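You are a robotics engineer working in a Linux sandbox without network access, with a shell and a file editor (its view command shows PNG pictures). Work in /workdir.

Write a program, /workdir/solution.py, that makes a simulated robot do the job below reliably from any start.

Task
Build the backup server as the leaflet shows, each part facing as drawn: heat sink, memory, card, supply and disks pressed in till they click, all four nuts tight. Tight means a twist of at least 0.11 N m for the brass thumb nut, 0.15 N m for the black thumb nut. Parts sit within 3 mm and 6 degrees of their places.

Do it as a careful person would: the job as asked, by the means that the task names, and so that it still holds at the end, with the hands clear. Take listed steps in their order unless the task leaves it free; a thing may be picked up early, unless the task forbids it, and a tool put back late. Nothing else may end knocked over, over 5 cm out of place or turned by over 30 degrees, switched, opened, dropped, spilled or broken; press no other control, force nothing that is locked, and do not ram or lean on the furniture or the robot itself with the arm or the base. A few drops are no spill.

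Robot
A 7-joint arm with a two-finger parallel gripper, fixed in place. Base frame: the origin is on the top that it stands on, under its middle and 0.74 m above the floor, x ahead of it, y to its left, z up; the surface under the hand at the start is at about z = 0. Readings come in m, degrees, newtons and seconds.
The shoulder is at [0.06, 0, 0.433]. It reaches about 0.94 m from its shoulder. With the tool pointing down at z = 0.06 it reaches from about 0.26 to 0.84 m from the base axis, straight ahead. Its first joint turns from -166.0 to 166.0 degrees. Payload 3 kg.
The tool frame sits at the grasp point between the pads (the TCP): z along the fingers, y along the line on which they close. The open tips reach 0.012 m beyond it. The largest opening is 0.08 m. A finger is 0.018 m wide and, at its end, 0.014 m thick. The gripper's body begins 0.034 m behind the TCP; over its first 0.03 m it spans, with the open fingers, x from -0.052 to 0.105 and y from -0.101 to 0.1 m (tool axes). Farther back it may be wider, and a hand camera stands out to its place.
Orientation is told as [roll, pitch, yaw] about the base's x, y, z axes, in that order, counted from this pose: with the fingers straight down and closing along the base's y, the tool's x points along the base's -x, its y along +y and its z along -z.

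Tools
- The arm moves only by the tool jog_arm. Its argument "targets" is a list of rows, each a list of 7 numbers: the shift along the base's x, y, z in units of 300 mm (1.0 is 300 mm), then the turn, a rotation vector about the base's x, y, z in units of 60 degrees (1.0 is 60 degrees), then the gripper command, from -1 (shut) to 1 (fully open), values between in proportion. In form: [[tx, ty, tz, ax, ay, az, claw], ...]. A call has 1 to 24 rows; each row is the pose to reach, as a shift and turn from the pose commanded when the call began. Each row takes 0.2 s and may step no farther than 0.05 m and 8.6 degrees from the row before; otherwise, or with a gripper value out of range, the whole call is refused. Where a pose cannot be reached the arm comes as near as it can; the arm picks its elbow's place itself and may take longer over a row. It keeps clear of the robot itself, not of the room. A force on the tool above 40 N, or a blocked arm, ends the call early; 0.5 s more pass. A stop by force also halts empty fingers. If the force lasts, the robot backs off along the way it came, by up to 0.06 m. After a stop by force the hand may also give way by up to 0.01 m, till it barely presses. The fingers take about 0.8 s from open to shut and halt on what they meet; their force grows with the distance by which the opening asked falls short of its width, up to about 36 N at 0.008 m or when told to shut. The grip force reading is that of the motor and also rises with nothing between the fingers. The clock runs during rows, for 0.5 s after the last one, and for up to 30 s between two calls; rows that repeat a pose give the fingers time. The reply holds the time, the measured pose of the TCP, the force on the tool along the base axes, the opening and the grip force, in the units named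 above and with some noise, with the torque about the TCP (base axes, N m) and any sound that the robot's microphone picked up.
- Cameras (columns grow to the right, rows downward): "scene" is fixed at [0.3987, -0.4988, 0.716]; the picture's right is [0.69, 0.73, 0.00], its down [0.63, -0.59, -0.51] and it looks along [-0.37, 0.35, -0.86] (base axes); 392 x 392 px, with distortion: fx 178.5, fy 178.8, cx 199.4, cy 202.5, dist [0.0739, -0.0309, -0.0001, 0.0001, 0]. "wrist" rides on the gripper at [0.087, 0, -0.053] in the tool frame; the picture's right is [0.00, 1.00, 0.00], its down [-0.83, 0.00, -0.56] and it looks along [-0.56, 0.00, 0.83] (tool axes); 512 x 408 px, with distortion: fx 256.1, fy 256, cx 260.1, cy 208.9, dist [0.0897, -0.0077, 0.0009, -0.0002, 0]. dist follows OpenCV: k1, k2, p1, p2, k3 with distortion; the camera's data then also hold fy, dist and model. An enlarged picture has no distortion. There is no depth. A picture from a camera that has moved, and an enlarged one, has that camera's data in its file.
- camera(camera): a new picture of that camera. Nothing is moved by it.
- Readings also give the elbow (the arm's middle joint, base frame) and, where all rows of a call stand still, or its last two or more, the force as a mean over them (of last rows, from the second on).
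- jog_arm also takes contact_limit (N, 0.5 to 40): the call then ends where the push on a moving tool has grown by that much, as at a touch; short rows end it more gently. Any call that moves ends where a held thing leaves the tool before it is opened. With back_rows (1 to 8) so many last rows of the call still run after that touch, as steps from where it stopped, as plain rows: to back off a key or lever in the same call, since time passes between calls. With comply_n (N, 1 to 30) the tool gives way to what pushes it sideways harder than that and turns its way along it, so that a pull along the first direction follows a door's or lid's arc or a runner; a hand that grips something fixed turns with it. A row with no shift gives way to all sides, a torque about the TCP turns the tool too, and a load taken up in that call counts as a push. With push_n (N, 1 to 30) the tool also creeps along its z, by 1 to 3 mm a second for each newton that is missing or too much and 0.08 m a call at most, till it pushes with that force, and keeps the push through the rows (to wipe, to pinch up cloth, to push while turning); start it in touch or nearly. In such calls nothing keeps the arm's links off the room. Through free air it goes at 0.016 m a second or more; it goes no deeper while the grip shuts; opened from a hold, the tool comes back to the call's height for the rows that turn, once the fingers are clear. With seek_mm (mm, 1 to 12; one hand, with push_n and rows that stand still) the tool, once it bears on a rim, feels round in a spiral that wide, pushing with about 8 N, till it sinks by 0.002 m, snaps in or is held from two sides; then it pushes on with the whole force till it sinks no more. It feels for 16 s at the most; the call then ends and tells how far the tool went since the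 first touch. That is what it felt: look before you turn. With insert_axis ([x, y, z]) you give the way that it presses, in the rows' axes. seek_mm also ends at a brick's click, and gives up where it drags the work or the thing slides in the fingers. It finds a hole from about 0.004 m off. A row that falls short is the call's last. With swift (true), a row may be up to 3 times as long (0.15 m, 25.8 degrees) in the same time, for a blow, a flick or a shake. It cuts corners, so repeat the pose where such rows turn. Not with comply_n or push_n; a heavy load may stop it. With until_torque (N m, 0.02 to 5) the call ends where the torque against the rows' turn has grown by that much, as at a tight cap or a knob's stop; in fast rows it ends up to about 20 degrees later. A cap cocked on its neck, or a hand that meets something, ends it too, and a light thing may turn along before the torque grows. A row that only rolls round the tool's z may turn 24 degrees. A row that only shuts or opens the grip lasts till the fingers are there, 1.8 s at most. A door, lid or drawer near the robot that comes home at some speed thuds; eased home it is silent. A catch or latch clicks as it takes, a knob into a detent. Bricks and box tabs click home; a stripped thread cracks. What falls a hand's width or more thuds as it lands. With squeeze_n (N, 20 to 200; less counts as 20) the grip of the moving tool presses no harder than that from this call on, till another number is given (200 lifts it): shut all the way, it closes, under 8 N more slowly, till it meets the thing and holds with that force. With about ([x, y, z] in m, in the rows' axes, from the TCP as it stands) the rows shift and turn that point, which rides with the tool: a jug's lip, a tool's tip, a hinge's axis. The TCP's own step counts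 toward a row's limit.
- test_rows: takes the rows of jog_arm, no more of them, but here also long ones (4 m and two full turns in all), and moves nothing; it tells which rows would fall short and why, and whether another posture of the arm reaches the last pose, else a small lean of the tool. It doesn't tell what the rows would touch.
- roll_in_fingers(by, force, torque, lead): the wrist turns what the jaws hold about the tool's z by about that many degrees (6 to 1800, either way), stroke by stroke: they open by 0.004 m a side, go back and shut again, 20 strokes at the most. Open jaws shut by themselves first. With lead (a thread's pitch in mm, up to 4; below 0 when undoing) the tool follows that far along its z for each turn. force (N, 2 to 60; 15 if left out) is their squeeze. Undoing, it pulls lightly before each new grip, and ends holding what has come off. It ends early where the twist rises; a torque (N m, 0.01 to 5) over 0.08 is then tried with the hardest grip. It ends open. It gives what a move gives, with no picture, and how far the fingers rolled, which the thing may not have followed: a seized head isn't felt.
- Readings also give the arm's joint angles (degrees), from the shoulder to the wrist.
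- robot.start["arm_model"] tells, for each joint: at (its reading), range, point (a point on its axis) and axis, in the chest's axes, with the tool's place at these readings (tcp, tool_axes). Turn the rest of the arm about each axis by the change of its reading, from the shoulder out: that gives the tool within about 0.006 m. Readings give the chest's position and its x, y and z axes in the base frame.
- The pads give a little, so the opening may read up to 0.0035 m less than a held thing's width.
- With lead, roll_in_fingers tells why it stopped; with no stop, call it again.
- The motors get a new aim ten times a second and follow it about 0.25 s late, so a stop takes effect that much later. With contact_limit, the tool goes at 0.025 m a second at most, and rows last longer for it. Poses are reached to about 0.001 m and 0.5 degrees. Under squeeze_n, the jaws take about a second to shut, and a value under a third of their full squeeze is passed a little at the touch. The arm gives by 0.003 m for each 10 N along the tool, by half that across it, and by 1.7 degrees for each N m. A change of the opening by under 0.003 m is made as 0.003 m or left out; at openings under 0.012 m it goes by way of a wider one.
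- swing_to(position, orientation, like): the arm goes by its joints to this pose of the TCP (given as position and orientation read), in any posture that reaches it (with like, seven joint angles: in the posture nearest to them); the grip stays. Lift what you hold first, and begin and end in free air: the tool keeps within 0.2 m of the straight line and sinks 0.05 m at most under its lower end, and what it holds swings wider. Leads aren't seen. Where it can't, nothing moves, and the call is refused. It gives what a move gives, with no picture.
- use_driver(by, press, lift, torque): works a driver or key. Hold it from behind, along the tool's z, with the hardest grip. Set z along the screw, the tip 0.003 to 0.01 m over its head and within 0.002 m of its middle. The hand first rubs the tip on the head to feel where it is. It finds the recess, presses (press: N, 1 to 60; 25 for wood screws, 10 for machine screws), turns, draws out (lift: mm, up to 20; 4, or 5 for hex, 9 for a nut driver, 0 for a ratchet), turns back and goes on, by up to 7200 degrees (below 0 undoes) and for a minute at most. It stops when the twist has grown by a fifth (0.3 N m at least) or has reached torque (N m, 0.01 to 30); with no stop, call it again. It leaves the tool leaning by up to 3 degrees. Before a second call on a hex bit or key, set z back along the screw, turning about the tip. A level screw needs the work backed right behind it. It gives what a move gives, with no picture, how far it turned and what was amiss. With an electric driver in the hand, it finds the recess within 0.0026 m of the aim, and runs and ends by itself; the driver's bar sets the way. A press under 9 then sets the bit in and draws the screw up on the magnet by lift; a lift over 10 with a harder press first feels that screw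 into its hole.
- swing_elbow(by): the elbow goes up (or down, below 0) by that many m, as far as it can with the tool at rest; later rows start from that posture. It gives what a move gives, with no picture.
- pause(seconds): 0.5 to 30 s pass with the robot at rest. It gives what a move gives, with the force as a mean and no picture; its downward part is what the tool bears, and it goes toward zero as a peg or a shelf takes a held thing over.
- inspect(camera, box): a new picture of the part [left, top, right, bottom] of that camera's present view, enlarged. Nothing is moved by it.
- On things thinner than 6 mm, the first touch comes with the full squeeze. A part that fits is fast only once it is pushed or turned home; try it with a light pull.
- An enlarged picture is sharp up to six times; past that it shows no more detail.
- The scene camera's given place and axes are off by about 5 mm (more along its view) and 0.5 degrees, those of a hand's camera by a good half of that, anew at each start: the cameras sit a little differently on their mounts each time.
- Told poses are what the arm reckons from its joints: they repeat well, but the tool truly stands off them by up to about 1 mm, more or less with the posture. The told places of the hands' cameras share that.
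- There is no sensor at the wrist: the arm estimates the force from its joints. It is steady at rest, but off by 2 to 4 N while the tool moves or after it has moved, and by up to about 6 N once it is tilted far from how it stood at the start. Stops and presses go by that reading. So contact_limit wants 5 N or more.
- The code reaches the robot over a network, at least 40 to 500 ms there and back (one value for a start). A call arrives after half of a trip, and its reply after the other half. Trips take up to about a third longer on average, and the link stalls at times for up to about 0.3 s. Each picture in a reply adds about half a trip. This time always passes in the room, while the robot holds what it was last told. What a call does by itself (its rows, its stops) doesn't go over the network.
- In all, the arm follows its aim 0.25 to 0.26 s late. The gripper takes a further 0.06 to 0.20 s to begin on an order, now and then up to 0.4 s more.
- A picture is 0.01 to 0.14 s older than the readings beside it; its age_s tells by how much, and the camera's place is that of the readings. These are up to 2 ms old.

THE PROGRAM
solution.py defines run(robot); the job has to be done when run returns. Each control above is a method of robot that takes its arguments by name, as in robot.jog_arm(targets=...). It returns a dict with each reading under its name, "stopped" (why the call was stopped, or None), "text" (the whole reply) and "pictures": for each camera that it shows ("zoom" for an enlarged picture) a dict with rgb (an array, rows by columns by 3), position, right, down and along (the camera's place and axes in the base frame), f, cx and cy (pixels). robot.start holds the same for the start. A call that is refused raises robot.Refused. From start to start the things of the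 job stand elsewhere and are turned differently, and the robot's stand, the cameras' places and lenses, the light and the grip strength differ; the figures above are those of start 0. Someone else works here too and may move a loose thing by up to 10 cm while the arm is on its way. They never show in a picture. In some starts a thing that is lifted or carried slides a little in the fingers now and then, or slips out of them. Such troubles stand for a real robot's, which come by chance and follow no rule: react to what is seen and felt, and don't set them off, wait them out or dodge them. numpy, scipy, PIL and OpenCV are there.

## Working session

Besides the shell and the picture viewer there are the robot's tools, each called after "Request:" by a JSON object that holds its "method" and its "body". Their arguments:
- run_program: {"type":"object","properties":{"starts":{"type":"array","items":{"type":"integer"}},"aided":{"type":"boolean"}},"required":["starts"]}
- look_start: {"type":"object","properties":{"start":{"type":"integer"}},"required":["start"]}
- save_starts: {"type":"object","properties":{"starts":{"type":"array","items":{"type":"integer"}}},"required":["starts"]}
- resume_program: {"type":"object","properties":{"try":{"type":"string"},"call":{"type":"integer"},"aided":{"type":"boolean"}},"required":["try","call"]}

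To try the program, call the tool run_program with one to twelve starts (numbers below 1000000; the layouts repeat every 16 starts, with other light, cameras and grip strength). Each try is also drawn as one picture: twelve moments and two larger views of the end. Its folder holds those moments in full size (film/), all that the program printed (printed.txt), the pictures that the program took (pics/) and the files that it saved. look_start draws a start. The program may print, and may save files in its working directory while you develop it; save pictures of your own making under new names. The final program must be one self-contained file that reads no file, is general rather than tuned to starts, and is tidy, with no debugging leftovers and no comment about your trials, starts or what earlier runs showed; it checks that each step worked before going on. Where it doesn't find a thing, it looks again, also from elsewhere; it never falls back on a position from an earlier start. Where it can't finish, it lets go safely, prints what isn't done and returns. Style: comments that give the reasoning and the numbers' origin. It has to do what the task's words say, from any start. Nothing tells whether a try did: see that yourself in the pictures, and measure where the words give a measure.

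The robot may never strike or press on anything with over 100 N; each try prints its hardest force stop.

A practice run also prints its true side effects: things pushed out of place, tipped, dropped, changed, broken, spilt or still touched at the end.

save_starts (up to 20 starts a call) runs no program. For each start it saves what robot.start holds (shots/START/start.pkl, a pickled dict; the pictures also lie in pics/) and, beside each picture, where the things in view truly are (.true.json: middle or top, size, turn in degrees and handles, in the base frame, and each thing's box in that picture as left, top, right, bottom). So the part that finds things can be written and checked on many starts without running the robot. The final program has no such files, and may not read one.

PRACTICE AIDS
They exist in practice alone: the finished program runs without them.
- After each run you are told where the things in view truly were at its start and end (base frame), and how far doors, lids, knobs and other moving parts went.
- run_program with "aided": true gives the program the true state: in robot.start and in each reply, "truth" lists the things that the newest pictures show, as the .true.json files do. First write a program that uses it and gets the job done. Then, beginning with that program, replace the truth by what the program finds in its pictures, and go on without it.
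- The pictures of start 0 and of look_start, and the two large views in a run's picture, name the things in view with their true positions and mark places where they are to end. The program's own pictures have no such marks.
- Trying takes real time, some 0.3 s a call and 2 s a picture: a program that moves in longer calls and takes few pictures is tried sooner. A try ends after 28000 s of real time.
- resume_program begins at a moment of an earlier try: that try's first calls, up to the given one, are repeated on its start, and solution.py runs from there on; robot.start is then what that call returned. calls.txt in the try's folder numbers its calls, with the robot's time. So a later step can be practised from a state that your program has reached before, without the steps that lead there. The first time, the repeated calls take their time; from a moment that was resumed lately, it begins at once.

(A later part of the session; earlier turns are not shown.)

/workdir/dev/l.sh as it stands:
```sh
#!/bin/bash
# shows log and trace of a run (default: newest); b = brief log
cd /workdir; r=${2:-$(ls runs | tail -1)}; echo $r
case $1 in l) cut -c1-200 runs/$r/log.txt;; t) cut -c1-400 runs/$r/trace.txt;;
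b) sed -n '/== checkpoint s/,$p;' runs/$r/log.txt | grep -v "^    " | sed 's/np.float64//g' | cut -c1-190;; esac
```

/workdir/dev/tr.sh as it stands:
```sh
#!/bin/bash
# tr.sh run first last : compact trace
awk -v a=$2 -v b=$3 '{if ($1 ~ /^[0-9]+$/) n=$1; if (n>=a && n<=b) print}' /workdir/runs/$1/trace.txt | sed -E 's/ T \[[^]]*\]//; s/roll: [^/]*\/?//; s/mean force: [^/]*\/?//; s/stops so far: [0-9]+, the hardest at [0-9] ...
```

```bash
cd /workdir; cat dev/show.py dev/lib.py dev/t_plan.py; dev/tr.sh 036_start2 133 150 220; python3 dev/show.py 036_start2 3 0.8 65 66 68 73 80 85
```

```text
exec(open('/workdir/dev/lib.py').read())
# usage: show.py run cols scale v... : saved views with the things known at that time drawn in
run=sys.argv[1]; run=sorted(glob.glob('/workdir/runs/*'))[-1].split('/')[-1] if run=='.' else run
ims=[]
for n in sys.argv[4:]:
    v=loadv(f'/workdir/runs/{run}/v{int(n.rstrip("r")):03d}.pkl')
    ims.append(overlay(v,[] if n.endswith('r') else [(t.kind.shape,t.pose) for t in v.things if v.shows(v.project(t.middle),-400)],float(sys.argv[3]),n=500))
tile(ims,int(sys.argv[2]))
import glob, pickle, sys, time
for _f in sorted(glob.glob('/workdir/src/*.py')): exec(compile(open(_f).read(), _f, 'exec'))
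np.set_printoptions(suppress=True, linewidth=200, precision=3)
def hand_screen(width):
    b=fingers(width); return Shape([(c,h+0.0015,False,None) for c,h in zip(b.centres,b.halves)])
def loadview(f, mount=Pose()):
    r=pickle.load(open(f,'rb')); p=r['pictures']; p=p.get('zoom') or p.get('wrist')
    v=View(p,mount); v.name=f.split('/')[-1][:-4]
    if 'tool' in r: v.tool=Pose(*r['tool']); v.screens=[(hand_screen(r['width_']),v.tool)]
    return v
def overlay(v, items, scale=1, gamma=0.7, n=1500):
    im=(255*(v.rgb[:,:,::-1]/255.)**gamma).astype(np.uint8)
    im=cv2.resize(im,None,fx=scale,fy=scale,interpolation=cv2.INTER_CUBIC)
    for shape,pose in items:
        pts,tg=along(*v.edge_samples(shape,pose,n))
        if not len(pts): continue
        px=v.project(pose@pts); o,s=v.nearest_edges(px,v.normals(pose@pts,tg@pose.R.T),4)
        good=(abs(o[:,8])<1.0)&(s[:,8]>0.3)
        for q,g in zip((px+0.5)*scale-0.5,good):
            cv2.circle(im,(int(round(q[0]*16)),int(round(q[1]*16))),10,(0,255,0) if g else (255,0,255),-1,cv2.LINE_AA,4)
    cv2.putText(im,getattr(v,'name',''),(3,12),0,0.45,(0,255,255))
    return im
def tile(ims, cols, out='/tmp/m.png'):
    h=max(i.shape[0] for i in ims); w=max(i.shape[1] for i in ims); rows=-(-len(ims)//cols)
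    W=np.zeros((rows*h,cols*w,3),np.uint8)
    for k,i in enumerate(ims): W[k//cols*h:k//cols*h+i.shape[0],k%cols*w:k%cols*w+i.shape[1]]=i
    cv2.imwrite(out,W)
import json
NAMES={'server chassis':CHASSIS,'mainboard':BOARD,'processor':PROCESSOR,'cooling fan':FAN,'clamp bar':BAR,'brass thumb nut':BRASS_NUT,'heat sink':HEAT_SINK,'memory module':MEMORY,'network card':CARD,'power supply':SUPPLY,'hard disk':DISKS['blue'],'black thumb nut':BLACK_NUT}
def truth(s):
    th={}
    for f in glob.glob(f'/workdir/shots/{s%16}/pics/*.true.json'):
        for t in json.load(open(f))['things']: th[(t['name'],tuple(t['centre']))]=t
    return list(th.values())
def rectify(v,pose,xr,yr,res):
    xs=np.arange(xr[0],xr[1],res); ys=np.arange(yr[1],yr[0],-res); P=np.stack([*np.meshgrid(xs,ys),np.zeros((len(ys),len(xs)))],-1)*MM
    return cv2.remap(np.ascontiguousarray(v.rgb[:,:,::-1]),v.project(pose@P).astype(np.float32),None,cv2.INTER_LINEAR)
def LOG(*a): print(*[("%.2f" % x if isinstance(x, float) else x) for x in a])
BYNAME={k.name:k for k in KINDS+[CHASSIS]}
def loadv(f):
    r=pickle.load(open(f,'rb')); R=r['told'][1]
    pic=dict(rgb=cv2.imdecode(r['rgb'],1),position=r['told'][0],right=R[:,0],down=R[:,1],along=R[:,2],f=r['f'],cx=r['centre'][0]+0.2,cy=r['centre'][1]+0.2)
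    tool=Pose(*r['tool']); things=[Thing(BYNAME[n],Pose(t,R)) for n,t,R in r['things']]
    v=View(pic,Pose(*r['mount']),[(hand_screen(r['width']),tool)]+[(t.kind.shape,t.pose) for t in things],r['white']); v.name=f.split('/')[-1][:-4]; v.tool=tool; v.things=things; v.width=r['width']
    return v
def offline_scene(v):
    s=Scene.__new__(Scene); s.things=list(v.things); s.sketches={}; s.chassis=next(t for t in s.things if t.kind is CHASSIS); s.leaflet=Thing(LEAFLET,s.chassis.pose@at(0,140,0)); s.white=v.white
    return s
class FakeArm:
    q=np.array([0,20,0,130,0,30,0.]); opening=0.03; width=0.03; aim=pose=Pose([.4,0,.3],DOWN); random=np.random.default_rng(0)
def load_state(run,name):
    st=eval(open(f'/workdir/runs/{run}/cp_{name}.txt').read()); s=Scene.__new__(Scene); s.arm=FakeArm(); s.things=[]; s.sketches={}
    for n,p,f in st['things']: s.things.append(Thing(BYNAME[n],Pose(*p))); s.things[-1].fitted=f
    s.chassis=s.things[0]; s.leaflet=Thing(LEAFLET,Pose(*st['leaflet'])); s.camera=Pose(*st['camera']); s.mount=Pose(*st['mount']); s.white=np.array(st['white'])
    return s
def scatter(x,y,c,lim,title='',size=(560,380),text=False):
    im=np.full((size[1],size[0],3),255,np.uint8); x=np.array(x,float); y=np.array(y,float)
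    fx=lambda v:45+(v-x.min())/(np.ptp(x)+1e-9)*(size[0]-65); fy=lambda v:size[1]-25-(v-y.min())/(np.ptp(y)+1e-9)*(size[1]-50)
    col=cv2.applyColorMap(np.clip((np.array(c)-lim[0])/(lim[1]-lim[0])*255,0,255).astype(np.uint8)[:,None],cv2.COLORMAP_JET)[:,0]
    for v in np.linspace(x.min(),x.max(),7): cv2.putText(im,'%.0f'%v,(int(fx(v))-12,size[1]-6),0,0.4,(0,0,0))
    for v in np.linspace(y.min(),y.max(),7): cv2.putText(im,'%.0f'%v,(2,int(fy(v))+4),0,0.4,(0,0,0))
    for a,b,k,v in zip(x,y,col,c):
        if text: cv2.putText(im,'%.0f'%v,(int(fx(a))-8,int(fy(b))+4),0,0.35,tuple(int(0.75*q) for q in k))
        else: cv2.circle(im,(int(fx(a)),int(fy(b))),4,tuple(map(int,k)),-1)
    cv2.putText(im,title,(50,14),0,0.45,(0,0,0)); return im
exec(open('/workdir/dev/lib.py').read())
# usage: t_plan.py run checkpoint : plans all grips offline
s=load_state(sys.argv[1],sys.argv[2]); b=Builder(s); FakeArm.can_reach=lambda *a:True; b.bench=next(t.pose for t in s.things if t.kind is BOARD)
if len(sys.argv)>3:
    d=np.array([float(sys.argv[3]),0,0])*MM; s.chassis.pose=s.chassis.pose.shifted(d); s.leaflet.pose=s.leaflet.pose.shifted(d)
for step in leaflet_steps():
    loose=s.loose(step.kind)
    if not loose: print('missing',step.kind.name); continue
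    t=min(loose,key=lambda t:t.pose.tilt); t0=time.time()
    if t.pose.tilt>30: t.pose=b.bench
    c=b.choose(t,b.grips[step.kind],alike(step.kind,b.seat(step)),step.entry)
    if not c: print('NO GRIP',step.kind.name)
    t.pose=b.seat(step); t.fitted=True
    if step.kind in PITCH:
        try: t.pose=t.pose.shifted(step.slack*Z); b.turning_grip(t,step.slack,Clearance(s.obstacles(t),b.grips[t.kind][0].opening(7*MM)))
        except Trouble as e: print(e)
    if time.time()-t0>2: print('   t',time.time()-t0)
133 jog_arm 3 t 136.3 [282.1 102.3 93. ] [0.1, 0.0, 87.4] F [-0.2, -0.7, -0.9] w 0.0267 0.1 q [ 0 25 6 157 -122 3 40] | 
134 test_rows would fall short: row 1 (row 1: the arm would meet the robot's body; short by 0.177 m and 28.0 degrees; other)
135 test_rows would fall short: row 1 (row 1: the arm would meet the robot's body; short by 0.122 m and 20.0 degrees; other)
136 test_rows would fall short: row 1 (row 1: the arm would meet the robot's body; short by 0.107 m and 17.0 degrees; other)
137 test_rows would fall short: row 1 (row 1: the arm would meet the robot's body; short by 0.097 m and 16.0 degrees; other)
138 jog_arm 2 t 150.3 [282. 102.3 92.9] [0.1, 0.0, 87.4] F [-0.2, -0.8, -0.9] w 0.0338 0.0 q [ 0 25 6 157 -122 3 40] | 
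140 jog_arm 11 t 153.3 [108.4 283.3 95.8] [-0.2, 38.2, 80.8] F [3.3, -2.6, -0.6] w 0.0338 0.1 q [ 38 33 35 145 -28 51 21] | 
142 jog_arm 4 t 154.7 [108.6 283.4 55.6] [-0.1, 38.2, 80.8] F [1.5, -3.5, 0.3] w 0.0338 0.1 q [ 42 40 30 142 -33 48 24] | 
143 v065
144 jog_arm 5 t 156.7 [105.6 265. 32.2] [-0.2, 38.2, 80.8] F [1.1, -1.9, 1.2] w 0.0338 0.1 q [ 44 43 26 142 -37 44 26] | 
145 jog_arm 7 {'contact_limit': 7} t 158.7 [103.8 252. 16.4] [-0.2, 38.2, 80.8] F [0.7, -1.4, 2.5] w 0.0338 0.1 q [ 45 46 24 143 -39 42 28] | 
146 jog_arm 2 t 160.0 [103.9 252.5 17.3] [-0.2, 38.2, 80.8] F [0.4, -1.6, 4.7] w 0.0109 28.4 q [ 45 45 24 143 -39 42 28] | 
147 jog_arm 2 t 161.2 [103.6 252.3 16.3] [-0.2, 38.2, 80.8] F [0.2, -2.0, 1.6] w 0.0341 0.0 q [ 45 46 24 143 -39 42 28] | 
148 jog_arm 5 t 162.7 [105.5 264.3 31.9] [-0.2, 38.2, 80.8] F [1.8, -1.8, -1.5] w 0.0341 0.1 q [ 44 43 26 142 -37 44 26] | 
149 jog_arm 3 t 163.9 [108.3 282.3 55.1] [-0.2, 38.2, 80.8] F [1.7, -2.0, -2.6] w 0.0341 0.1 q [ 42 40 30 142 -33 48 24] | 
```

View /tmp/m.png

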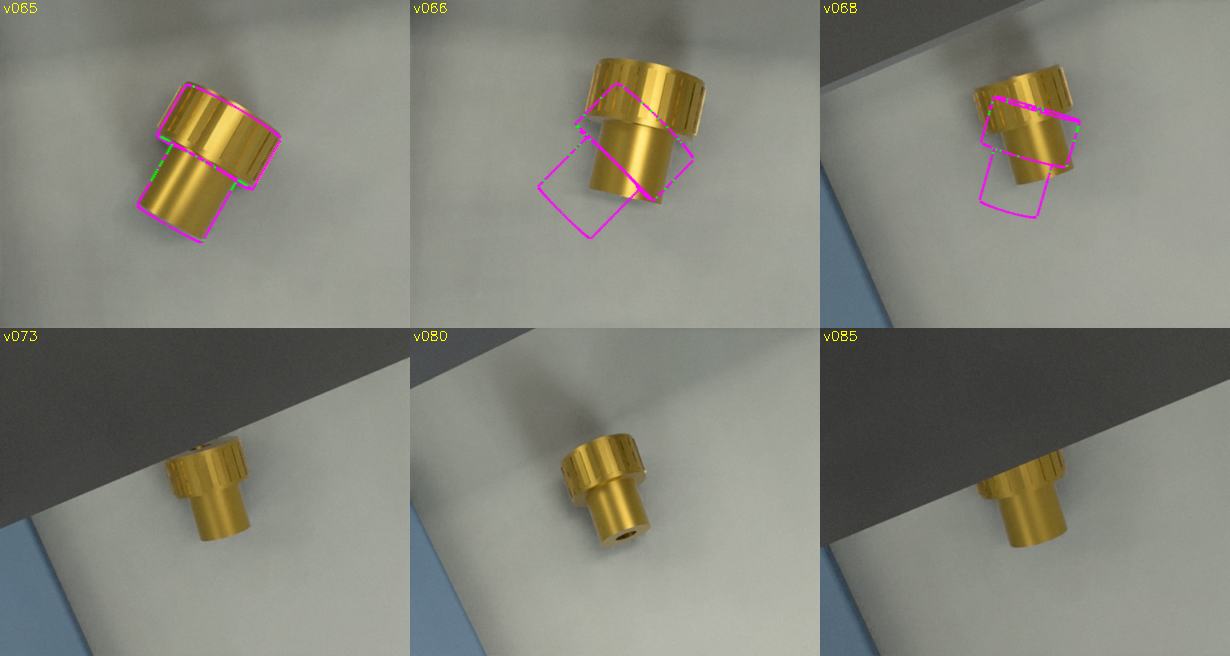

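```bash
cd /workdir; grep -E "^choose brass|TROUBLE" runs/034_start2/log.txt | head -5; echo; dev/l.sh b 036_start4 | grep -vE "examine" | sed -n '9,200p' | cut -c1-150
```

```text
choose brass thumb nut 1.31 cost 3.84 width 24.82 lean 43 yaw 81 4802
TROUBLE 128 the fingers did not close on the brass thumb nut
choose brass thumb nut 1.30 cost 3.84 width 27.09 lean 23 yaw 111 4803
TROUBLE 137 the brass thumb nut is no longer where it was
choose brass thumb nut 3.23 cost 2.45 width 17.50 lean -72 yaw -98 3359

  seated v051 0.71 [ 0.14  0.24 -0.02] [0.03 0.   0.11]
== checkpoint 0 117 cpu 33.33 t 124.20 MB 279
choose brass thumb nut 4.50 cost 1.36 width 17.50 lean -20 yaw -180 1801
pick brass thumb nut off plan [-0.65  0.38  0.89] [ 9.05  1.32 -0.61]
choose brass thumb nut 4.52 cost 1.36 width 17.50 lean -20 yaw -180 1720
pick brass thumb nut off plan [0.16 0.11 0.23] [-0.    0.    0.18]
  gripped 16.70 [-0.51  0.02 -0.08]
TROUBLE 138 the part slipped out of the fingers
  v058 brass thumb nut 0.70 [155. 279.  19.] -2 0 True
  v059 brass thumb nut 0.40 [156. 280.  30.] 3 177 True
  v060 brass thumb nut 0.20 [153. 282.  10.] 115 88 True
swing [-68.   8. 136. 159.  -3.  52.  11.] 6
  v061 brass thumb nut 0.75 [155. 279.  19.] -2 0 True
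choose brass thumb nut 4.04 cost 1.78 width 17.50 lean 32 yaw 30 2444
swing [  34.   14.   42.  151.  154.  -25. -177.] 6
pick brass thumb nut off plan [-0.22 -0.18  0.08] [ 0.    0.   -0.05]
  gripped 16.90 [ 0.17 -0.61  0.15]
  load v063 0.68 [ 0.91 -0.76  0.17] [-0.27  0.47  0.04]
  base v064 0.54 0.54 [-0.12 -0.44  0.4 ] [-0.18 -0.12  0.07]
  lowered [-0.08  0.15  4.89] [ 1.1  0.9 -3.8]
  seated v065 0.61 [-0.05  0.27  0.08] [ 0.17 -0.37  1.54]
turning 3.75 cost 1.33 lean 32 yaw 2 room 30
  base v066 0.64 0.64 [ 0.29  0.05 -0.32] [ 0.04 -0.01 -0.09]
  nut v067 0.61 [-0.49  0.22  5.39]
  base v068 0.65 0.65 [ 0.55 -0.2  -0.  ] [ 0.01  0.02 -0.1 ]
  nut v069 0.54 [-0.49  0.23  3.39]
  base v070 0.65 0.65 [ 0.95 -0.16  0.2 ] [ 0.01 -0.05 -0.18]
  nut v071 0.60 [-0.39  0.21  1.16]
  base v072 0.64 0.64 [ 0.72 -0.37 -0.11] [ 0.03 -0.01 -0.06]
  nut v073 0.57 [-0.46  0.24  0.55]
  base v074 0.67 0.67 [-0.03 -0.23 -0.02] [-0.03 -0.03 -0.03]
  nut v075 0.58 [-0.42  0.22  0.56]
== checkpoint 1 371 cpu 100.48 t 631.80 MB 279
choose brass thumb nut 5.89 cost 0.00 width 17.50 lean 0 yaw -90 32
pick brass thumb nut off plan [-0.22  0.14  0.35] [ 0.02 -0.02  0.12]
  gripped 16.70 [0.29 0.15 0.06]
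  load v077 0.80 [ 0.27 -0.28  0.13] [-0.18  0.66 -0.06]
  base v078 0.71 0.71 [-0.02  0.11 -0.66] [ 0.06  0.12 -0.04]
  lowered [-0.29  0.14  5.16] [ 2.8 -1.1  1.8]
  seated v079 0.74 [-0.22  0.62  0.3 ] [ 0.08 -0.09  0.4 ]
turning 5.00 cost 0.00 lean 0 yaw -90 room 60
  base v080 0.65 0.65 [0.13 0.14 0.17] [ 0.01  0.12 -0.05]
  nut v081 0.73 [-0.38  0.48  5.18]
  base v082 0.65 0.65 [ 0.24  0.06 -0.17] [0.05 0.   0.  ]
  nut v083 0.72 [-0.41  0.55  0.98]
  base v084 0.65 0.65 [-0.11  0.09  0.  ] [0.01 0.02 0.  ]
  nut v085 0.71 [-0.37  0.49  0.46]
== checkpoint 2 470 cpu 107.71 t 876.00 MB 279
choose processor 4.25 cost 0.00 width 33.80 lean 0 yaw 180 308
pick processor off plan [-0.19  0.26  0.07] [-0.   -0.03  0.03]
  gripped 32.90 [-0.36 -0.26 -0.23]
TROUBLE 489 the part slipped out of the fingers
swing [-36.   8.  67. 162. 153. -16.  57.] 6
  v091 processor 0.51 [211. 157.  12.] -111 87 False
swing [-68. -23. 100. 147.  25.  68. -17.] 6
  v096 processor 0.43 [411. 141.  52.] 27 1 True
  v097 processor 0.38 [178. 116.  63.] -3 99 True
swing [ -80.   20.   93.  160.  154.  -30. -107.] 6
  v098 processor 0.11 [411. 141.  52.] 27 1 True
  v099 processor 0.07 [411. 141.  52.] 27 1 True
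swing [-75. -51. 100. 139.  52.  73. -36.] 6
  v100 processor 0.57 [176. 115.  62.] -5 97 True
choose processor 3.23 cost 2.30 width 33.80 lean 60 yaw 0 530
swing [   6.  -11.   37.  165. -154.  -24.  -84.] 6
pick processor off plan [-6.09 -2.06 -0.63] [-0.64  1.16 -0.31]
  gripped 0.00 [-0.27  0.01  0.2 ]
TROUBLE 586 the fingers did not close on the processor
choose processor 3.16 cost 2.67 width 33.80 lean 38 yaw -1 531
swing [  28.   32.   -6.  148. -153.  -26. -184.] 6
swing [ 26.  -0.  -2. 166.  19.  59.   9.] 6
swing [139. -14. -84. 161. 145. -25.  54.] 6
TROUBLE 655 the processor is no longer where it was
  v109 processor 0.67 [277. 160.  39.] 0 90 True
  v110 processor 0.32 [190. 181.  26.] 0 0 True
swing [130. -14. -87. 154. -12.  62.  16.] 6
  v111 processor 0.14 [277. 160.  39.] 0 90 True
  v112 processor 0.68 [275. 160.  39.] 0 84 True
choose processor 2.88 cost 2.41 width 33.80 lean 44 yaw -90 2157
swing [  49.   14.   19.  156.  123.  -31. -197.] 6
swing [  54.    4.    1.  153.  -26.   59. -194.] 6
swing [ -28.   10.   68.  160.  150.  -18. -177.] 6
choose processor 3.18 cost 2.12 width 33.80 lean 40 yaw -90 1018
swing [ 61.   3. -26. 155.   5.  52.   1.] 6
pick processor off plan [0. 0. 0.] [0. 0. 0.]
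  gripped 0.00 [0.13 0.43 0.04]
TROUBLE 757 the fingers did not close on the processor
choose processor 2.03 cost 2.12 width 33.80 lean 40 yaw -90 4034
pick processor off plan [-4.36  2.24 -4.34] [10.74  0.55  2.09]
choose processor 2.94 cost 1.67 width 33.80 lean 40 yaw -90 1332
swing [  40.    2.   12.  159.  -29.   48. -194.] 6
swing [ -30.   10.   71.  160.  148.  -18. -175.] 6
choose processor 1.66 cost 2.41 width 33.80 lean 44 yaw -90 4618
swing [ 64.   2. -28. 156.   4.  52.   1.] 6
pick processor off plan [0. 0. 0.] [0. 0. 0.]
  gripped 0.00 [ 0.22 -0.08 -0.05]
TROUBLE 831 the fingers did not close on the processor
choose processor 1.37 cost 2.34 width 33.80 lean 40 yaw -90 4752
swing [  43.    4.   13.  151.  -26.   65. -193.] 6
swing [ -39.   10.   79.  161.  149.  -19. -176.] 6
choose processor 1.13 cost 2.41 width 33.80 lean 44 yaw -90 4812
swing [ 76.   1. -40. 156.   4.  53.   1.] 6
pick processor off plan [-2.69 -5.42  6.54] [-1.84  0.89  2.68]
choose processor 0.88 cost 2.27 width 33.80 lean -36 yaw 90 5134
swing [ 24.  17.  34. 145. -35.  75.  -4.] 6
swing [ -67.  -18.   79.  165. -132.  -26.   83.] 6
choose processor 1.13 cost 2.27 width 33.80 lean -36 yaw 90 5157
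pick processor off plan [0. 0. 0.] [0. 0. 0.]
  gripped 0.00 [-0.11 -0.21  0.27]
TROUBLE 941 the fingers did not close on the processor
choose processor 1.63 cost 1.67 width 33.80 lean 40 yaw -90 4500
swing [   2.   10.   53.  149.  -32.   71. -188.] 6
swing [ 124.  -21.  -81.  165.  130.  -27. -154.] 6
choose processor 1.71 cost 1.67 width 33.80 lean 40 yaw -90 4397
swing [  2.  -2.  33. 156.   5.  55.   1.] 6
pick processor off plan [0. 0. 0.] [0. 0. 0.]
  gripped 0.00 [-0.05 -0.12 -0.04]
TROUBLE 1004 the fingers did not close on the processor
choose processor 1.68 cost 1.67 width 33.80 lean 40 yaw -90 4356
swing [  49.    5.    8.  150.  -25.   69. -194.] 6
swing [ 125.  -22.  -80.  166.  127.  -28. -150.] 6
choose processor 1.54 cost 1.67 width 33.80 lean 40 yaw -90 4510
swing [ -1.  -2.  36. 156.   4.  55.   1.] 6
pick processor off plan [0. 0. 0.] [0. 0. 0.]
  gripped 0.00 [0.14 0.23 0.38]
TROUBLE 1065 the fingers did not close on the processor
choose processor 1.62 cost 1.67 width 33.80 lean 40 yaw -90 4354
swing [  50.    5.    8.  149.  -25.   70. -194.] 6
swing [ 126.  -22.  -81.  166.  126.  -27. -150.] 6
choose processor 1.47 cost 1.67 width 33.80 lean 40 yaw -90 4522
swing [ -3.  -2.  38. 156.   5.  54.   1.] 6
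pick processor off plan [0. 0. 0.] [0. 0. 0.]
  gripped 0.00 [0.17 0.15 0.42]
TROUBLE 1126 the fingers did not close on the processor
choose processor 1.60 cost 1.67 width 33.80 lean 40 yaw -90 4330
pick processor off plan [  -3.65 -301.93  -39.26] [-3.24 -0.65  1.14]
TROUBLE 1136 no grip suits the processor
```

```bash
cd /workdir; dev/tr.sh 036_start4 476 496 230; dev/tr.sh 036_start4 130 139 230; python3 dev/show.py 036_start4 3 0.8 87r 92r 97 100 109 112
```

```text
477 jog_arm 19 t 884.6 [160. 413.3 99.5] [0.2, -0.1, -180.0] F [3.3, -0.1, -0.8] w 0.0427 0.1 q [ 65 42 17 114 155 -28 100] | 
479 jog_arm 4 t 886.1 [160.1 413.5 79.6] [0.2, -0.2, -179.9] F [1.5, -1.0, 0.5] w 0.0427 0.1 q [ 66 45 16 113 154 -26 100] | 
480 v086
481 jog_arm 5 t 888.5 [160.5 413.8 49.9] [0.2, -0.2, -179.9] F [3.2, 0.4, 0.7] w 0.0427 0.1 q [ 68 49 14 111 153 -24 102] | 
482 jog_arm 2 t 889.5 [159.9 414.8 49.9] [0.2, -0.2, -179.9] F [3.0, -0.4, 0.6] w 0.0427 0.1 q [ 68 49 14 110 153 -24 102] | 
483 jog_arm 7 {'contact_limit': 7} t 891.5 [159.7 414.4 29.6] [0.2, -0.2, -179.9] F [3.0, 1.5, 1.4] w 0.0427 0.0 q [ 69 52 13 109 152 -22 102] | 
484 jog_arm 2 t 893.2 [159.7 414.3 29.5] [0.2, -0.2, -179.9] F [3.2, 1.6, 1.7] w 0.0329 32.5 q [ 69 52 13 109 152 -22 102] | 
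485 jog_arm 6 t 895.0 [159.8 414.3 54.4] [0.2, -0.2, -179.9] F [3.3, 0.6, -0.6] w 0.0329 31.3 q [ 67 49 14 111 153 -24 102] | 
487 jog_arm 5 t 896.9 [159.8 414.2 94.3] [0.2, -0.2, -180.0] F [2.5, 0.0, -0.6] w 0.0329 31.9 q [ 65 43 17 113 154 -27 101] | 
489 jog_arm 18 t 900.9 [243.6 71.1 96.4] [0.0, -0.5, 179.7] F [3.9, 1.2, -0.1] w 0.0 24.7 q [ 44 23 -6 160 142 4 77] | stopped in row 17: the held thing left the tool
490 jog_arm 2 t 901.9 [243.7 71.2 96.3] [0.1, -0.5, 179.7] F [3.9, 1.4, 0.2] w 0.0 24.7 q [ 44 23 -6 160 142 4 77] | 
492 jog_arm 7 t 904.3 [243.7 70.7 186.2] [0.2, -0.5, 179.7] F [1.2, -0.7, 0.4] w 0.0 24.7 q [-36 8 67 162 153 -16 57] | 
493 test_rows would fall short: row 5, 6, 7, 8, 9, 10 (row 5: joint 3, 7 at its end (1 is at the shoulder); short by 0.002 m and 21.0 degrees; other)
494 test_rows would fall short: row 4, 7, 8, 9, 10 (row 4: the arm would meet the robot's body; short by 0.0 m and 25.0 degrees; other)
495 test_rows would fall short: row 5, 6, 7, 8, 9, 10 (row 5: joint 3, 6, 7 at its end (1 is at the shoulder); short by 0.001 m and 21.0 degrees; other)
496 test_rows would fall short: row 6, 7, 8, 9, 10 (row 6: joint 5, 6 at its end (1 is at the shoulder); short by 0.001 m and 6.0 degrees; other)
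130 jog_arm 11 t 153.0 [173.7 284. 99.3] [0.2, -20.1, -166.2] F [2.0, -1.0, 0.2] w 0.0266 0.1 q [ 5 31 41 158 -34 18 -114] | 
132 jog_arm 4 t 154.5 [173.5 283.9 78.9] [0.2, -20.2, -166.2] F [1.6, -0.5, 1.0] w 0.0266 0.1 q [ 11 35 35 156 -37 15 -112] | 
133 v053
134 jog_arm 5 t 156.7 [163.8 281.3 51.2] [0.2, -20.2, -165.8] F [1.5, 0.4, 0.8] w 0.0266 0.0 q [ 19 39 27 154 -41 11 -109] | 
135 jog_arm 2 t 157.7 [164.2 282.3 51.1] [0.2, -20.2, -165.8] F [1.0, 0.0, 0.9] w 0.0266 0.0 q [ 19 39 27 154 -41 11 -109] | 
136 jog_arm 7 {'contact_limit': 7} t 159.7 [156.7 280.3 32.2] [0.2, -20.2, -165.8] F [1.5, -0.3, 0.0] w 0.0266 0.0 q [ 24 42 22 153 -43 7 -107] | 
137 jog_arm 2 t 160.9 [156.8 280.3 32.2] [0.2, -20.2, -165.8] F [1.6, -0.5, 0.2] w 0.0167 32.1 q [ 24 42 22 153 -43 7 -107] | 
138 jog_arm 6 t 162.6 [157. 280.3 57.6] [0.2, -20.2, -165.8] F [1.5, -0.9, -1.6] w 0.0 24.7 q [ 20 37 27 156 -39 10 -110] | stopped in row 6: the held thing left the tool
```

View /tmp/m.png

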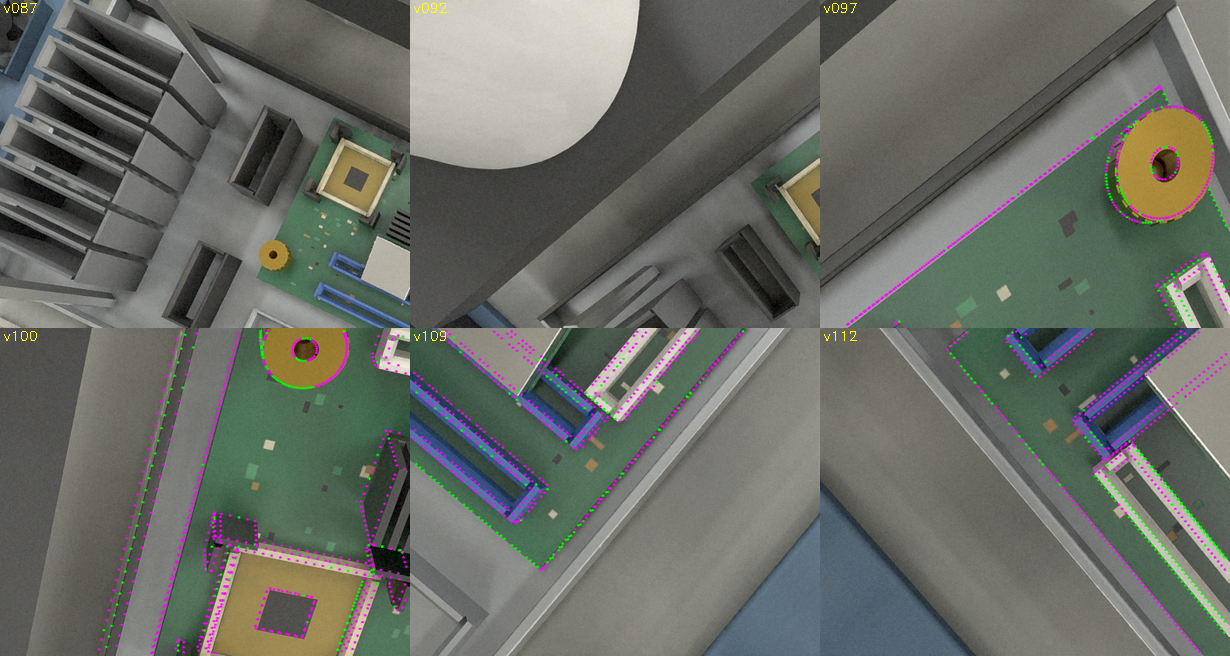

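```bash
cd /workdir; dev/l.sh b 036_start7 | grep -vE "examine|  base|  nut" | sed -n '7,75p' | cut -c1-150; echo; dev/l.sh b 036_start9 | grep -vE "examine|  nut" | sed -n '/checkpoint 3 /,/checkpoint 4 /p;/checkpoint 15 /,$p' | cut -c1-250
```

```text
  lowered [-0.4  -0.36  0.22] [0.1 0.4 0.4]
  seated v063 0.73 [-0.11 -0.35  0.35] [0.11 0.16 0.02]
== checkpoint 0 132 cpu 36.12 t 139.70 MB 297
choose brass thumb nut 3.83 cost 2.00 width 19.00 lean -78 yaw -155 2614
pick brass thumb nut off plan [-0.15 -0.04 -1.43] [-0.06  0.12  0.48]
  gripped 16.40 [-0.37  0.06  2.24]
  load v065 0.80 [ 0.56 -0.91 -1.22] [-0.34 -1.4   0.07]
  lowered [-0.52  0.21  0.72] [-0.8 -0.1  1.7]
choose brass thumb nut 2.72 cost 2.34 width 17.50 lean -52 yaw -150 5642
pick brass thumb nut off plan [ 0.78 -2.39 -0.38] [-0.31  0.01 -0.45]
  gripped 16.90 [ 0.54 -0.41  0.27]
swing [  19.   34.   36.  143. -132.   43.  -32.] 4
  load v067 0.82 [-1.63 -1.24  1.11] [0.69 0.27 0.42]
  lowered [-1.08  0.11  0.3 ] [ 0.6 -0.5  0.8]
choose brass thumb nut 4.65 cost 1.07 width 17.50 lean -16 yaw 179 1223
pick brass thumb nut off plan [-1.94  0.52 -1.16] [ 0.36 -5.6  -0.34]
  gripped 16.90 [-0.18  0.43  0.43]
swing [-116.   23.   17.  153.  -79.   17. -202.] 6
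  load v069 0.84 [ 0.39 -0.6   0.83] [-0.15 -0.31  0.  ]
  lowered [-0.01 -0.12  4.94] [ 2.5 -0.1  0.4]
  seated v071 0.82 [ 0.31 -0.25 -0.22] [ 0.03 -0.18  0.06]
turning 3.69 cost 1.13 lean -20 yaw 179 room 22
== checkpoint 1 408 cpu 107.25 t 716.30 MB 297
choose brass thumb nut 4.29 cost 1.33 width 17.50 lean 32 yaw 59 1658
swing [100.   3. -39. 157.  13.  52.   5.] 6
swing [ 119.    9.  -80.  160. -151.  -21.   66.] 6
TROUBLE 455 the brass thumb nut is no longer where it was
  v089 brass thumb nut 0.72 [197. 272.  17.] -144 90 True
  v090 brass thumb nut 0.29 [200. 274.  10.] 0 3 True
  v091 brass thumb nut 0.33 [192. 150.  60.] -103 165 True
  v092 brass thumb nut 0.28 [199. 272.  26.] 156 174 True
  v093 brass thumb nut 0.29 [196. 268.  26.] 0 2 True
swing [ 94. -10. -50. 173. -40.  18. -40.] 0
  v094 brass thumb nut 0.69 [197. 271.  17.] 35 90 True
choose brass thumb nut 2.46 cost 2.80 width 27.09 lean -30 yaw 95 4336
pick brass thumb nut off plan [-0.27  0.22 -0.26] [ 0.   -0.01  0.1 ]
  gripped 25.20 [-0.07  0.24  0.39]
  load v096 0.51 [ 0.48 -0.36 -0.23] [-0.48  0.15 -0.06]
  lowered [ 0.04 -0.73 -0.09] [-0.2 -0.4  0.2]
choose brass thumb nut 2.95 cost 2.05 width 17.50 lean -48 yaw 30 4134
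swing [  72.   49.  -24.  106. -146.  -33.  111.] 6
pick brass thumb nut off plan [-0.5   0.1  -0.53] [-0.68  1.05  0.21]
  gripped 17.20 [-0.22 -0.28  0.69]
swing [ 48.  44.   4. 106.   9.  72.  10.] 0
  load v098 0.76 [-1.2   0.25  1.02] [-0.1   1.56 -0.09]
  lowered [-0.15 -0.6   0.34] [-1.7  0.5  1.9]
choose brass thumb nut 5.95 cost 0.00 width 17.50 lean 0 yaw 29 40
pick brass thumb nut off plan [-3.86 -0.17 -0.88] [ 0.16 -5.63 -0.89]
  gripped 17.20 [ 0.06  0.44 -0.34]
swing [-104.   22.   17.  160.   34.   -1. -151.] 6
  load v100 0.83 [-0.22 -0.51 -0.28] [0.3  0.08 0.07]
  lowered [0.26 0.15 4.67] [-0.2  1.2  0.3]
  seated v102 0.75 [-0.18  0.02  0.22] [-0.12 -0.21 -0.17]
turning 5.00 cost 0.00 lean 0 yaw 29 room 60
== checkpoint 2 658 cpu 156.26 t 1171.80 MB 297
choose processor 3.76 cost 0.00 width 33.80 lean 0 yaw 179 488
pick processor off plan [ 1.64 -0.04  0.7 ] [0.01 0.03 0.04]
  gripped 32.00 [ 0.05 -0.23 -0.03]
TROUBLE 677 the part slipped out of the fingers
swing [  91.   22.  -56.  147. -136.  -27.   -3.] 6
  v114 processor 0.55 [273. 161.  25.] -1 90 True
  v115 processor 0.52 [278. 161.  25.] -93 90 True
  v116 processor 0.56 [272. 161.  25.] 179 90 True
swing [ 48.  -6.  -3. 158.   3.  52.   4.] 6
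  v117 processor 0.14 [273. 161.  25.] -1 90 True
  v118 processor 0.16 [273. 161.  25.] -1 90 True
swing [  -4.   10.   47.  155.  164.  -23. -152.] 0
  v119 processor 0.19 [278. 161.  25.] -93 90 True
  v120 processor 0.32 [278. 161.  25.] -93 90 True

== checkpoint 3 623 cpu 133.00 t 1253.80 MB 329
choose heat sink 3.85 cost 1.40 width 46.00 lean -24 yaw -178 549
pick heat sink off plan [ 0.23  1.43 -0.23] [ 0.03 -0.1   0.17]
  gripped 46.00 [-0.22 -0.26 -0.29]
  load v083 0.54 [ 0.07 -0.36  0.36] [-0.22 -0.12  0.08]
  slid 0.91 [ 0.59  0.67 -3.26] [-8.26  0.08  0.41]
  slid 0.91 [ 0.68  0.7  -3.26] [-8.26  0.07  0.35]
  slid 0.91 [ 0.59  0.69 -3.26] [-8.26  0.07  0.36]
  slid 0.91 [ 0.58  0.67 -3.26] [-8.26  0.07  0.34]
  slid 0.91 [ 0.62  0.69 -3.26] [-8.26  0.08  0.37]
  base v084 0.65 0.65 [ 0.11 -0.12  0.06] [ 0.06 -0.03 -0.06]
  lowered [-0.6   0.61  2.99] [-2.  -0.3  0. ]
  pushed 12 [-1.08  0.57  0.26] [-3.88  0.18  7.55] 
  pushed 20 [-1.23  0.4   0.14] [-4.73 -0.27 17.54] 
  pushed 28 [-1.37  0.15 -0.07] [-6.07  0.75 25.19] 
  pushed 30 [-1.47 -0.02 -0.28] [-7.52  0.41 28.19] 
  pushed 30 [-1.62 -0.08 -0.46] [-7.2  -0.24 28.15] 
  load v085 0.83 [0.51 0.04 0.47] [ 0.56 -1.14 -0.6 ]
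  base v086 0.60 0.60 [-0.07 -0.25 -0.48] [-0.01 -0.01  0.01]
  lowered [0.01 0.24 5.09] [1.1 0.3 0.3]
  felt [-2.04  1.03  0.92] [-1.21  0.47  6.75] 0.001, 0.0001] chest position: [-0.0, -0.0002, 0.433] chest axes: [[1.0, 0.0, 0.0], [0.0, 1.0, 0.0], [0.0, 0.0, 1.0]] stopped in row 4: it sank
  pushed 12 [-1.99  0.83  0.4 ] [-0.58 -1.13  8.48] 
  pushed 20 [-1.63  0.88  0.27] [-0.59 -0.67 17.49] 
  pushed 28 [-1.68  0.79 -0.05] [-1.31  0.35 25.29] 
  pushed 30 [-2.12  0.64 -0.36] [-0.57  0.12 27.61] 
  pushed 30 [-2.27  0.5  -0.45] [-1.83  1.71 27.48] 
  load v087 0.83 [ 0.88 -1.18  1.46] [ 0.96 -1.54 -0.12]
  base v088 0.59 0.58 [-0.16  0.23  0.2 ] [ 0.06 -0.02 -0.05]
  lowered [-1.19  0.45  1.44] [-0.9  2.   0.5]
  felt [-2.53  0.71 -0.14] [0.36 0.56 6.74] joints allow a turn about the tool's z of: [60.0, -50.0] the tool went since the first touch: [-0.0023, 0.0006, -0.0011] chest position: [-0.0, -0
  pushed 12 [-2.43  0.65 -0.14] [ 0.69 -0.52 10.32] 
  pushed 20 [-1.98  0.56 -0.25] [ 0.59 -0.49 17.24] 
  pushed 28 [-1.98  0.46 -0.25] [ 0.15 -0.99 25.42] 
  pushed 30 [-2.08  0.32 -0.35] [-0.05 -0.21 28.06] 
  pushed 30 [-2.13  0.38 -0.34] [ 0.17  0.11 28.29] 
TROUBLE 688 the heat sink does not go in
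TROUBLE 690 found no clear way to [ 0.206 -0.005  0.072]
swing [-10.  46.  35. 142. 151. -32.  51.] 6
  load v089 0.76 [0.64 0.89 1.54] [ 0.94 -1.51  0.96]
  slid 0.83 [ 0.45 -2.03  1.48] [ 0.96 -1.48 -0.63]
  lowered [ 0.36 -0.76  0.61] [0.6 0.9 2.6]
choose heat sink 2.62 cost 1.20 width 46.00 lean -12 yaw -179 982
choose heat sink 2.40 cost 1.43 width 46.00 lean -12 yaw -179 1002
choose heat sink 2.18 cost 1.65 width 46.00 lean -12 yaw -179 1014
choose heat sink 2.01 cost 1.27 width 46.00 lean -16 yaw -179 1018
pick heat sink off plan [ 0.89 -0.11 -0.54] [-0.03  0.04  0.19]
  gripped 45.60 [-0.15  0.37 -0.4 ]
swing [  48.   25.    3.  141.   25.   27. -155.] 6
  load v091 0.81 [ 0.71 -0.45  0.85] [-0.21  0.08  0.04]
  base v092 0.64 0.64 [-1.14 -1.06  0.48] [-0.12  0.04  0.27]
  lowered [0.35 0.03 1.85] [0.6 1.  1.8]
  pushed 12 [0.35 0.43 1.75] [0.72 0.56 9.28] 
  pushed 20 [0.15 0.53 1.55] [ 1.06 -0.7  17.47] 
  pushed 28 [0.15 0.32 0.25] [-0.24 -3.46 24.81] heard: snap
  seated v093 0.85 [-0.01 -0.52  0.26] [-0.13 -0.11  0.1 ]
== checkpoint 4 775 cpu 175.12 t 1526.50 MB 329
== checkpoint 15 1302 cpu 211.56 t 2365.50 MB 329
choose blue disk 5.74 cost 0.00 width 29.40 lean 0 yaw -179 10
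swing [   1.   21.  -44.  148. -136.  -22.  -83.] 6
pick blue disk off plan [-1.43 -1.57 -0.35] [-0.06  0.02  0.18]
  gripped 30.00 [ 0.13 -0.01  0.34]
swing [-155.   50.  112.  165.  -59.   57. -172.] 0
TROUBLE 1341 the part slipped out of the fingers
  v145 blue disk 0.80 [ 193. -257.   23.] -15 87 True
  v146 blue disk 0.33 [ 205. -213.   78.] -11 177 True
  v147 blue disk 0.39 [ 217. -263.   26.] 166 85 True
  v148 blue disk 0.31 [ 275. -227.   42.] -102 91 True
  v149 blue disk 0.41 [ 219. -239.   62.] -12 1 True
swing [-110.   21.   56.  133.  -21.   62.   11.] 6
  v150 blue disk 0.62 [ 195. -258.   24.] -15 87 True
TROUBLE 1369 no grip suits the blue disk
TROUBLE 1369 no grip suits the blue disk
TROUBLE 1369 no grip suits the blue disk
TROUBLE 1369 no grip suits the blue disk
TROUBLE 1369 no grip suits the blue disk
TROUBLE 1369 no grip suits the blue disk
TROUBLE 1369 no grip suits the blue disk
TROUBLE 1369 no grip suits the blue disk
TROUBLE 1369 no grip suits the blue disk
```

```bash
cd /workdir; dev/l.sh b 036_start7 | grep -vE "examine|  base|  nut" | sed -n '76,100p' | cut -c1-150; dev/tr.sh 036_start7 670 678 200; dev/tr.sh 036_start9 1334 1343 200; python3 dev/show.py 036_start9 3 0.8 141r 142r 143r 144r 145r 150r
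```

```text
swing [  -4.    9.   47.  156.  165.  -23. -153.] 0
  v121 processor 0.17 [272. 161.  25.] 179 90 True
  v122 processor 0.42 [272. 159.  25.] 179 90 True
swing [  48.   17.   23.  158.  116.  -31. -189.] 6
  v127 processor 0.68 [302. 108.  35.] -91 92 True
  v128 processor 0.59 [435. 249.  61.] -58 94 True
  v129 processor 0.61 [437. 250.  31.] -86 97 True
  v130 processor 0.18 [404. 100.  19.] 0 1 True
swing [ 51.  17.  -5. 127.   4.  70.   2.] 6
  v131 processor 0.08 [302. 108.  35.] -91 92 True
swing [ -21.   14.   54.  155.  154.  -23. -142.] 6
  v132 processor 0.22 [302. 108.  35.] -91 92 True
  v133 processor 0.01 [435. 249.  61.] -58 94 True
  v134 processor 0.49 [435. 242.  62.] 88 82 True
  v135 processor 0.03 [437. 250.  31.] -86 97 True
  v136 processor 0.38 [437. 250.  31.] -86 97 True
swing [-93.  30. 111. 174. -44.  29. 108.] 0
swing [-93.  30. 111. 174. -44.  29. 108.] 6
swing [-111.   14.  144.  173.   -0.   14.  119.] 0
  v141 processor 0.57 [303. 104.  25.] 179 90 False
  v142 processor 0.59 [283. 220.  21.] 16 5 True
  v143 processor 0.33 [283. 220.  21.] 16 5 True
swing [  -8.   22.   63.  150.  140.  -30. -126.] 6
  v144 processor 0.14 [283. 220.  21.] 16 5 True
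  v149 processor 0.84 [  93. -323.   67.] -124 97 True
670 jog_arm 5 t 1186.9 [160.2 414.3 50.5] [0.0, 0.0, -179.8] F [-0.4, 0.5, 1.4] w 0.0426 0.1 q [ 89 37 -4 140 44 4 -138] | 
671 jog_arm 7 {'contact_limit': 7} t 1189.0 [160.1 414.1 30.3] [0.0, 0.0, -179.8] F [0.5, -0.6, 1.7] w 0.0426 0.0 q [ 87 41 -2 138 46 2 -140] | 
672 jog_arm 2 t 1190.7 [160.1 414.1 30.3] [0.0, 0.0, -179.8] F [0.4, -0.5, 1.8] w 0.032 27.8 q [ 87 41 -2 138 46 2 -140] | 
673 jog_arm 6 t 1192.6 [160.2 414. 55.3] [0.0, 0.0, -179.8] F [0.8, 0.6, -0.5] w 0.032 28.0 q [ 90 36 -5 141 44 5 -138] | 
675 jog_arm 5 t 1194.6 [160.1 413.8 95. ] [0.0, 0.0, -179.8] F [-0.6, -0.4, -0.8] w 0.032 28.3 q [ 98 29 -13 144 41 10 -135] | 
677 jog_arm 18 t 1199.9 [266. 211.4 96. ] [-0.2, -0.2, 179.9] F [0.6, 1.3, 1.2] w 0.0 21.8 q [ 11 25 16 156 -95 6 -60] | stopped in row 11: the held thing left the tool
678 jog_arm 2 t 1200.9 [265.9 211.4 96. ] [-0.1, -0.1, 179.9] F [0.8, 1.3, 1.2] w 0.0 21.2 q [ 11 25 16 156 -95 7 -60] | 
1334 swing_to 0 t 2412.2 [ 405.2 -150.9 283.7] [16.6, -4.8, 107.6] F [0.5, 0.4, -2.1] w 0.03 38.4 q [-135 16 113 147 -24 58 -111] | 
1335 swing_to 0 t 2413.6 [ 419.8 -141.1 282.2] [18.4, -2.0, 99.3] F [1.5, 1.4, -0.4] w 0.03 38.0 q [-141 8 122 145 -16 57 -107] | 
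1336 swing_to 0 t 2416.3 [ 368.7 -276.1 286.2] [11.4, 6.4, 102.9] F [1.8, 0.7, -1.9] w 0.03 38.2 q [-144 25 105 148 -48 53 -105] | 
1337 swing_to 0 t 2418.0 [ 301.3 -350.5 252.9] [5.4, 13.2, 107.3] F [-0.1, 2.6, -1.1] w 0.03 37.6 q [-152 35 92 152 -75 44 -107] | 
1338 swing_to 0 t 2419.3 [ 286.1 -357.9 240.1] [3.8, 14.6, 108.3] F [0.8, -0.2, -1.7] w 0.03 37.2 q [-154 38 88 152 -82 42 -107] | 
1339 swing_to 0 t 2421.3 [ 282.4 -346.1 241. ] [14.4, 13.7, 77.3] F [-0.2, -1.3, -2.4] w 0.03 37.5 q [-141 15 87 149 -52 46 -88] | 
-- swing_to {'position': [0.316, -0.326, 0.277], 'orientation': [10.338, 25.228, 42.729], 'like': [-128.015, -7.649, 84.47, 144.636, -21.682, 50.591, -68.842]} REFUSED it found no way there; nothing m
1340 swing_to 0 t 2423.4 [ 293.7 -338.5 256. ] [15.3, 19.4, 60.9] F [3.0, 1.5, -0.9] w 0.03 38.0 q [-134 2 85 147 -35 47 -80] | 
1341 swing_to 0 t 2424.9 [ 315.5 -327.7 276. ] [10.4, 25.1, 44.2] F [1.3, 0.4, 1.2] w 0.0 29.2 q [-125 -5 81 145 -25 51 -68] | heard: thud / / stopped: the held thing left the tool
1342 jog_arm 2 t 2426.3 [ 315.6 -327.6 276. ] [10.5, 25.1, 44.3] F [1.2, 0.4, 1.2] w 0.0 29.4 q [-125 -5 81 145 -25 51 -68] | 
```

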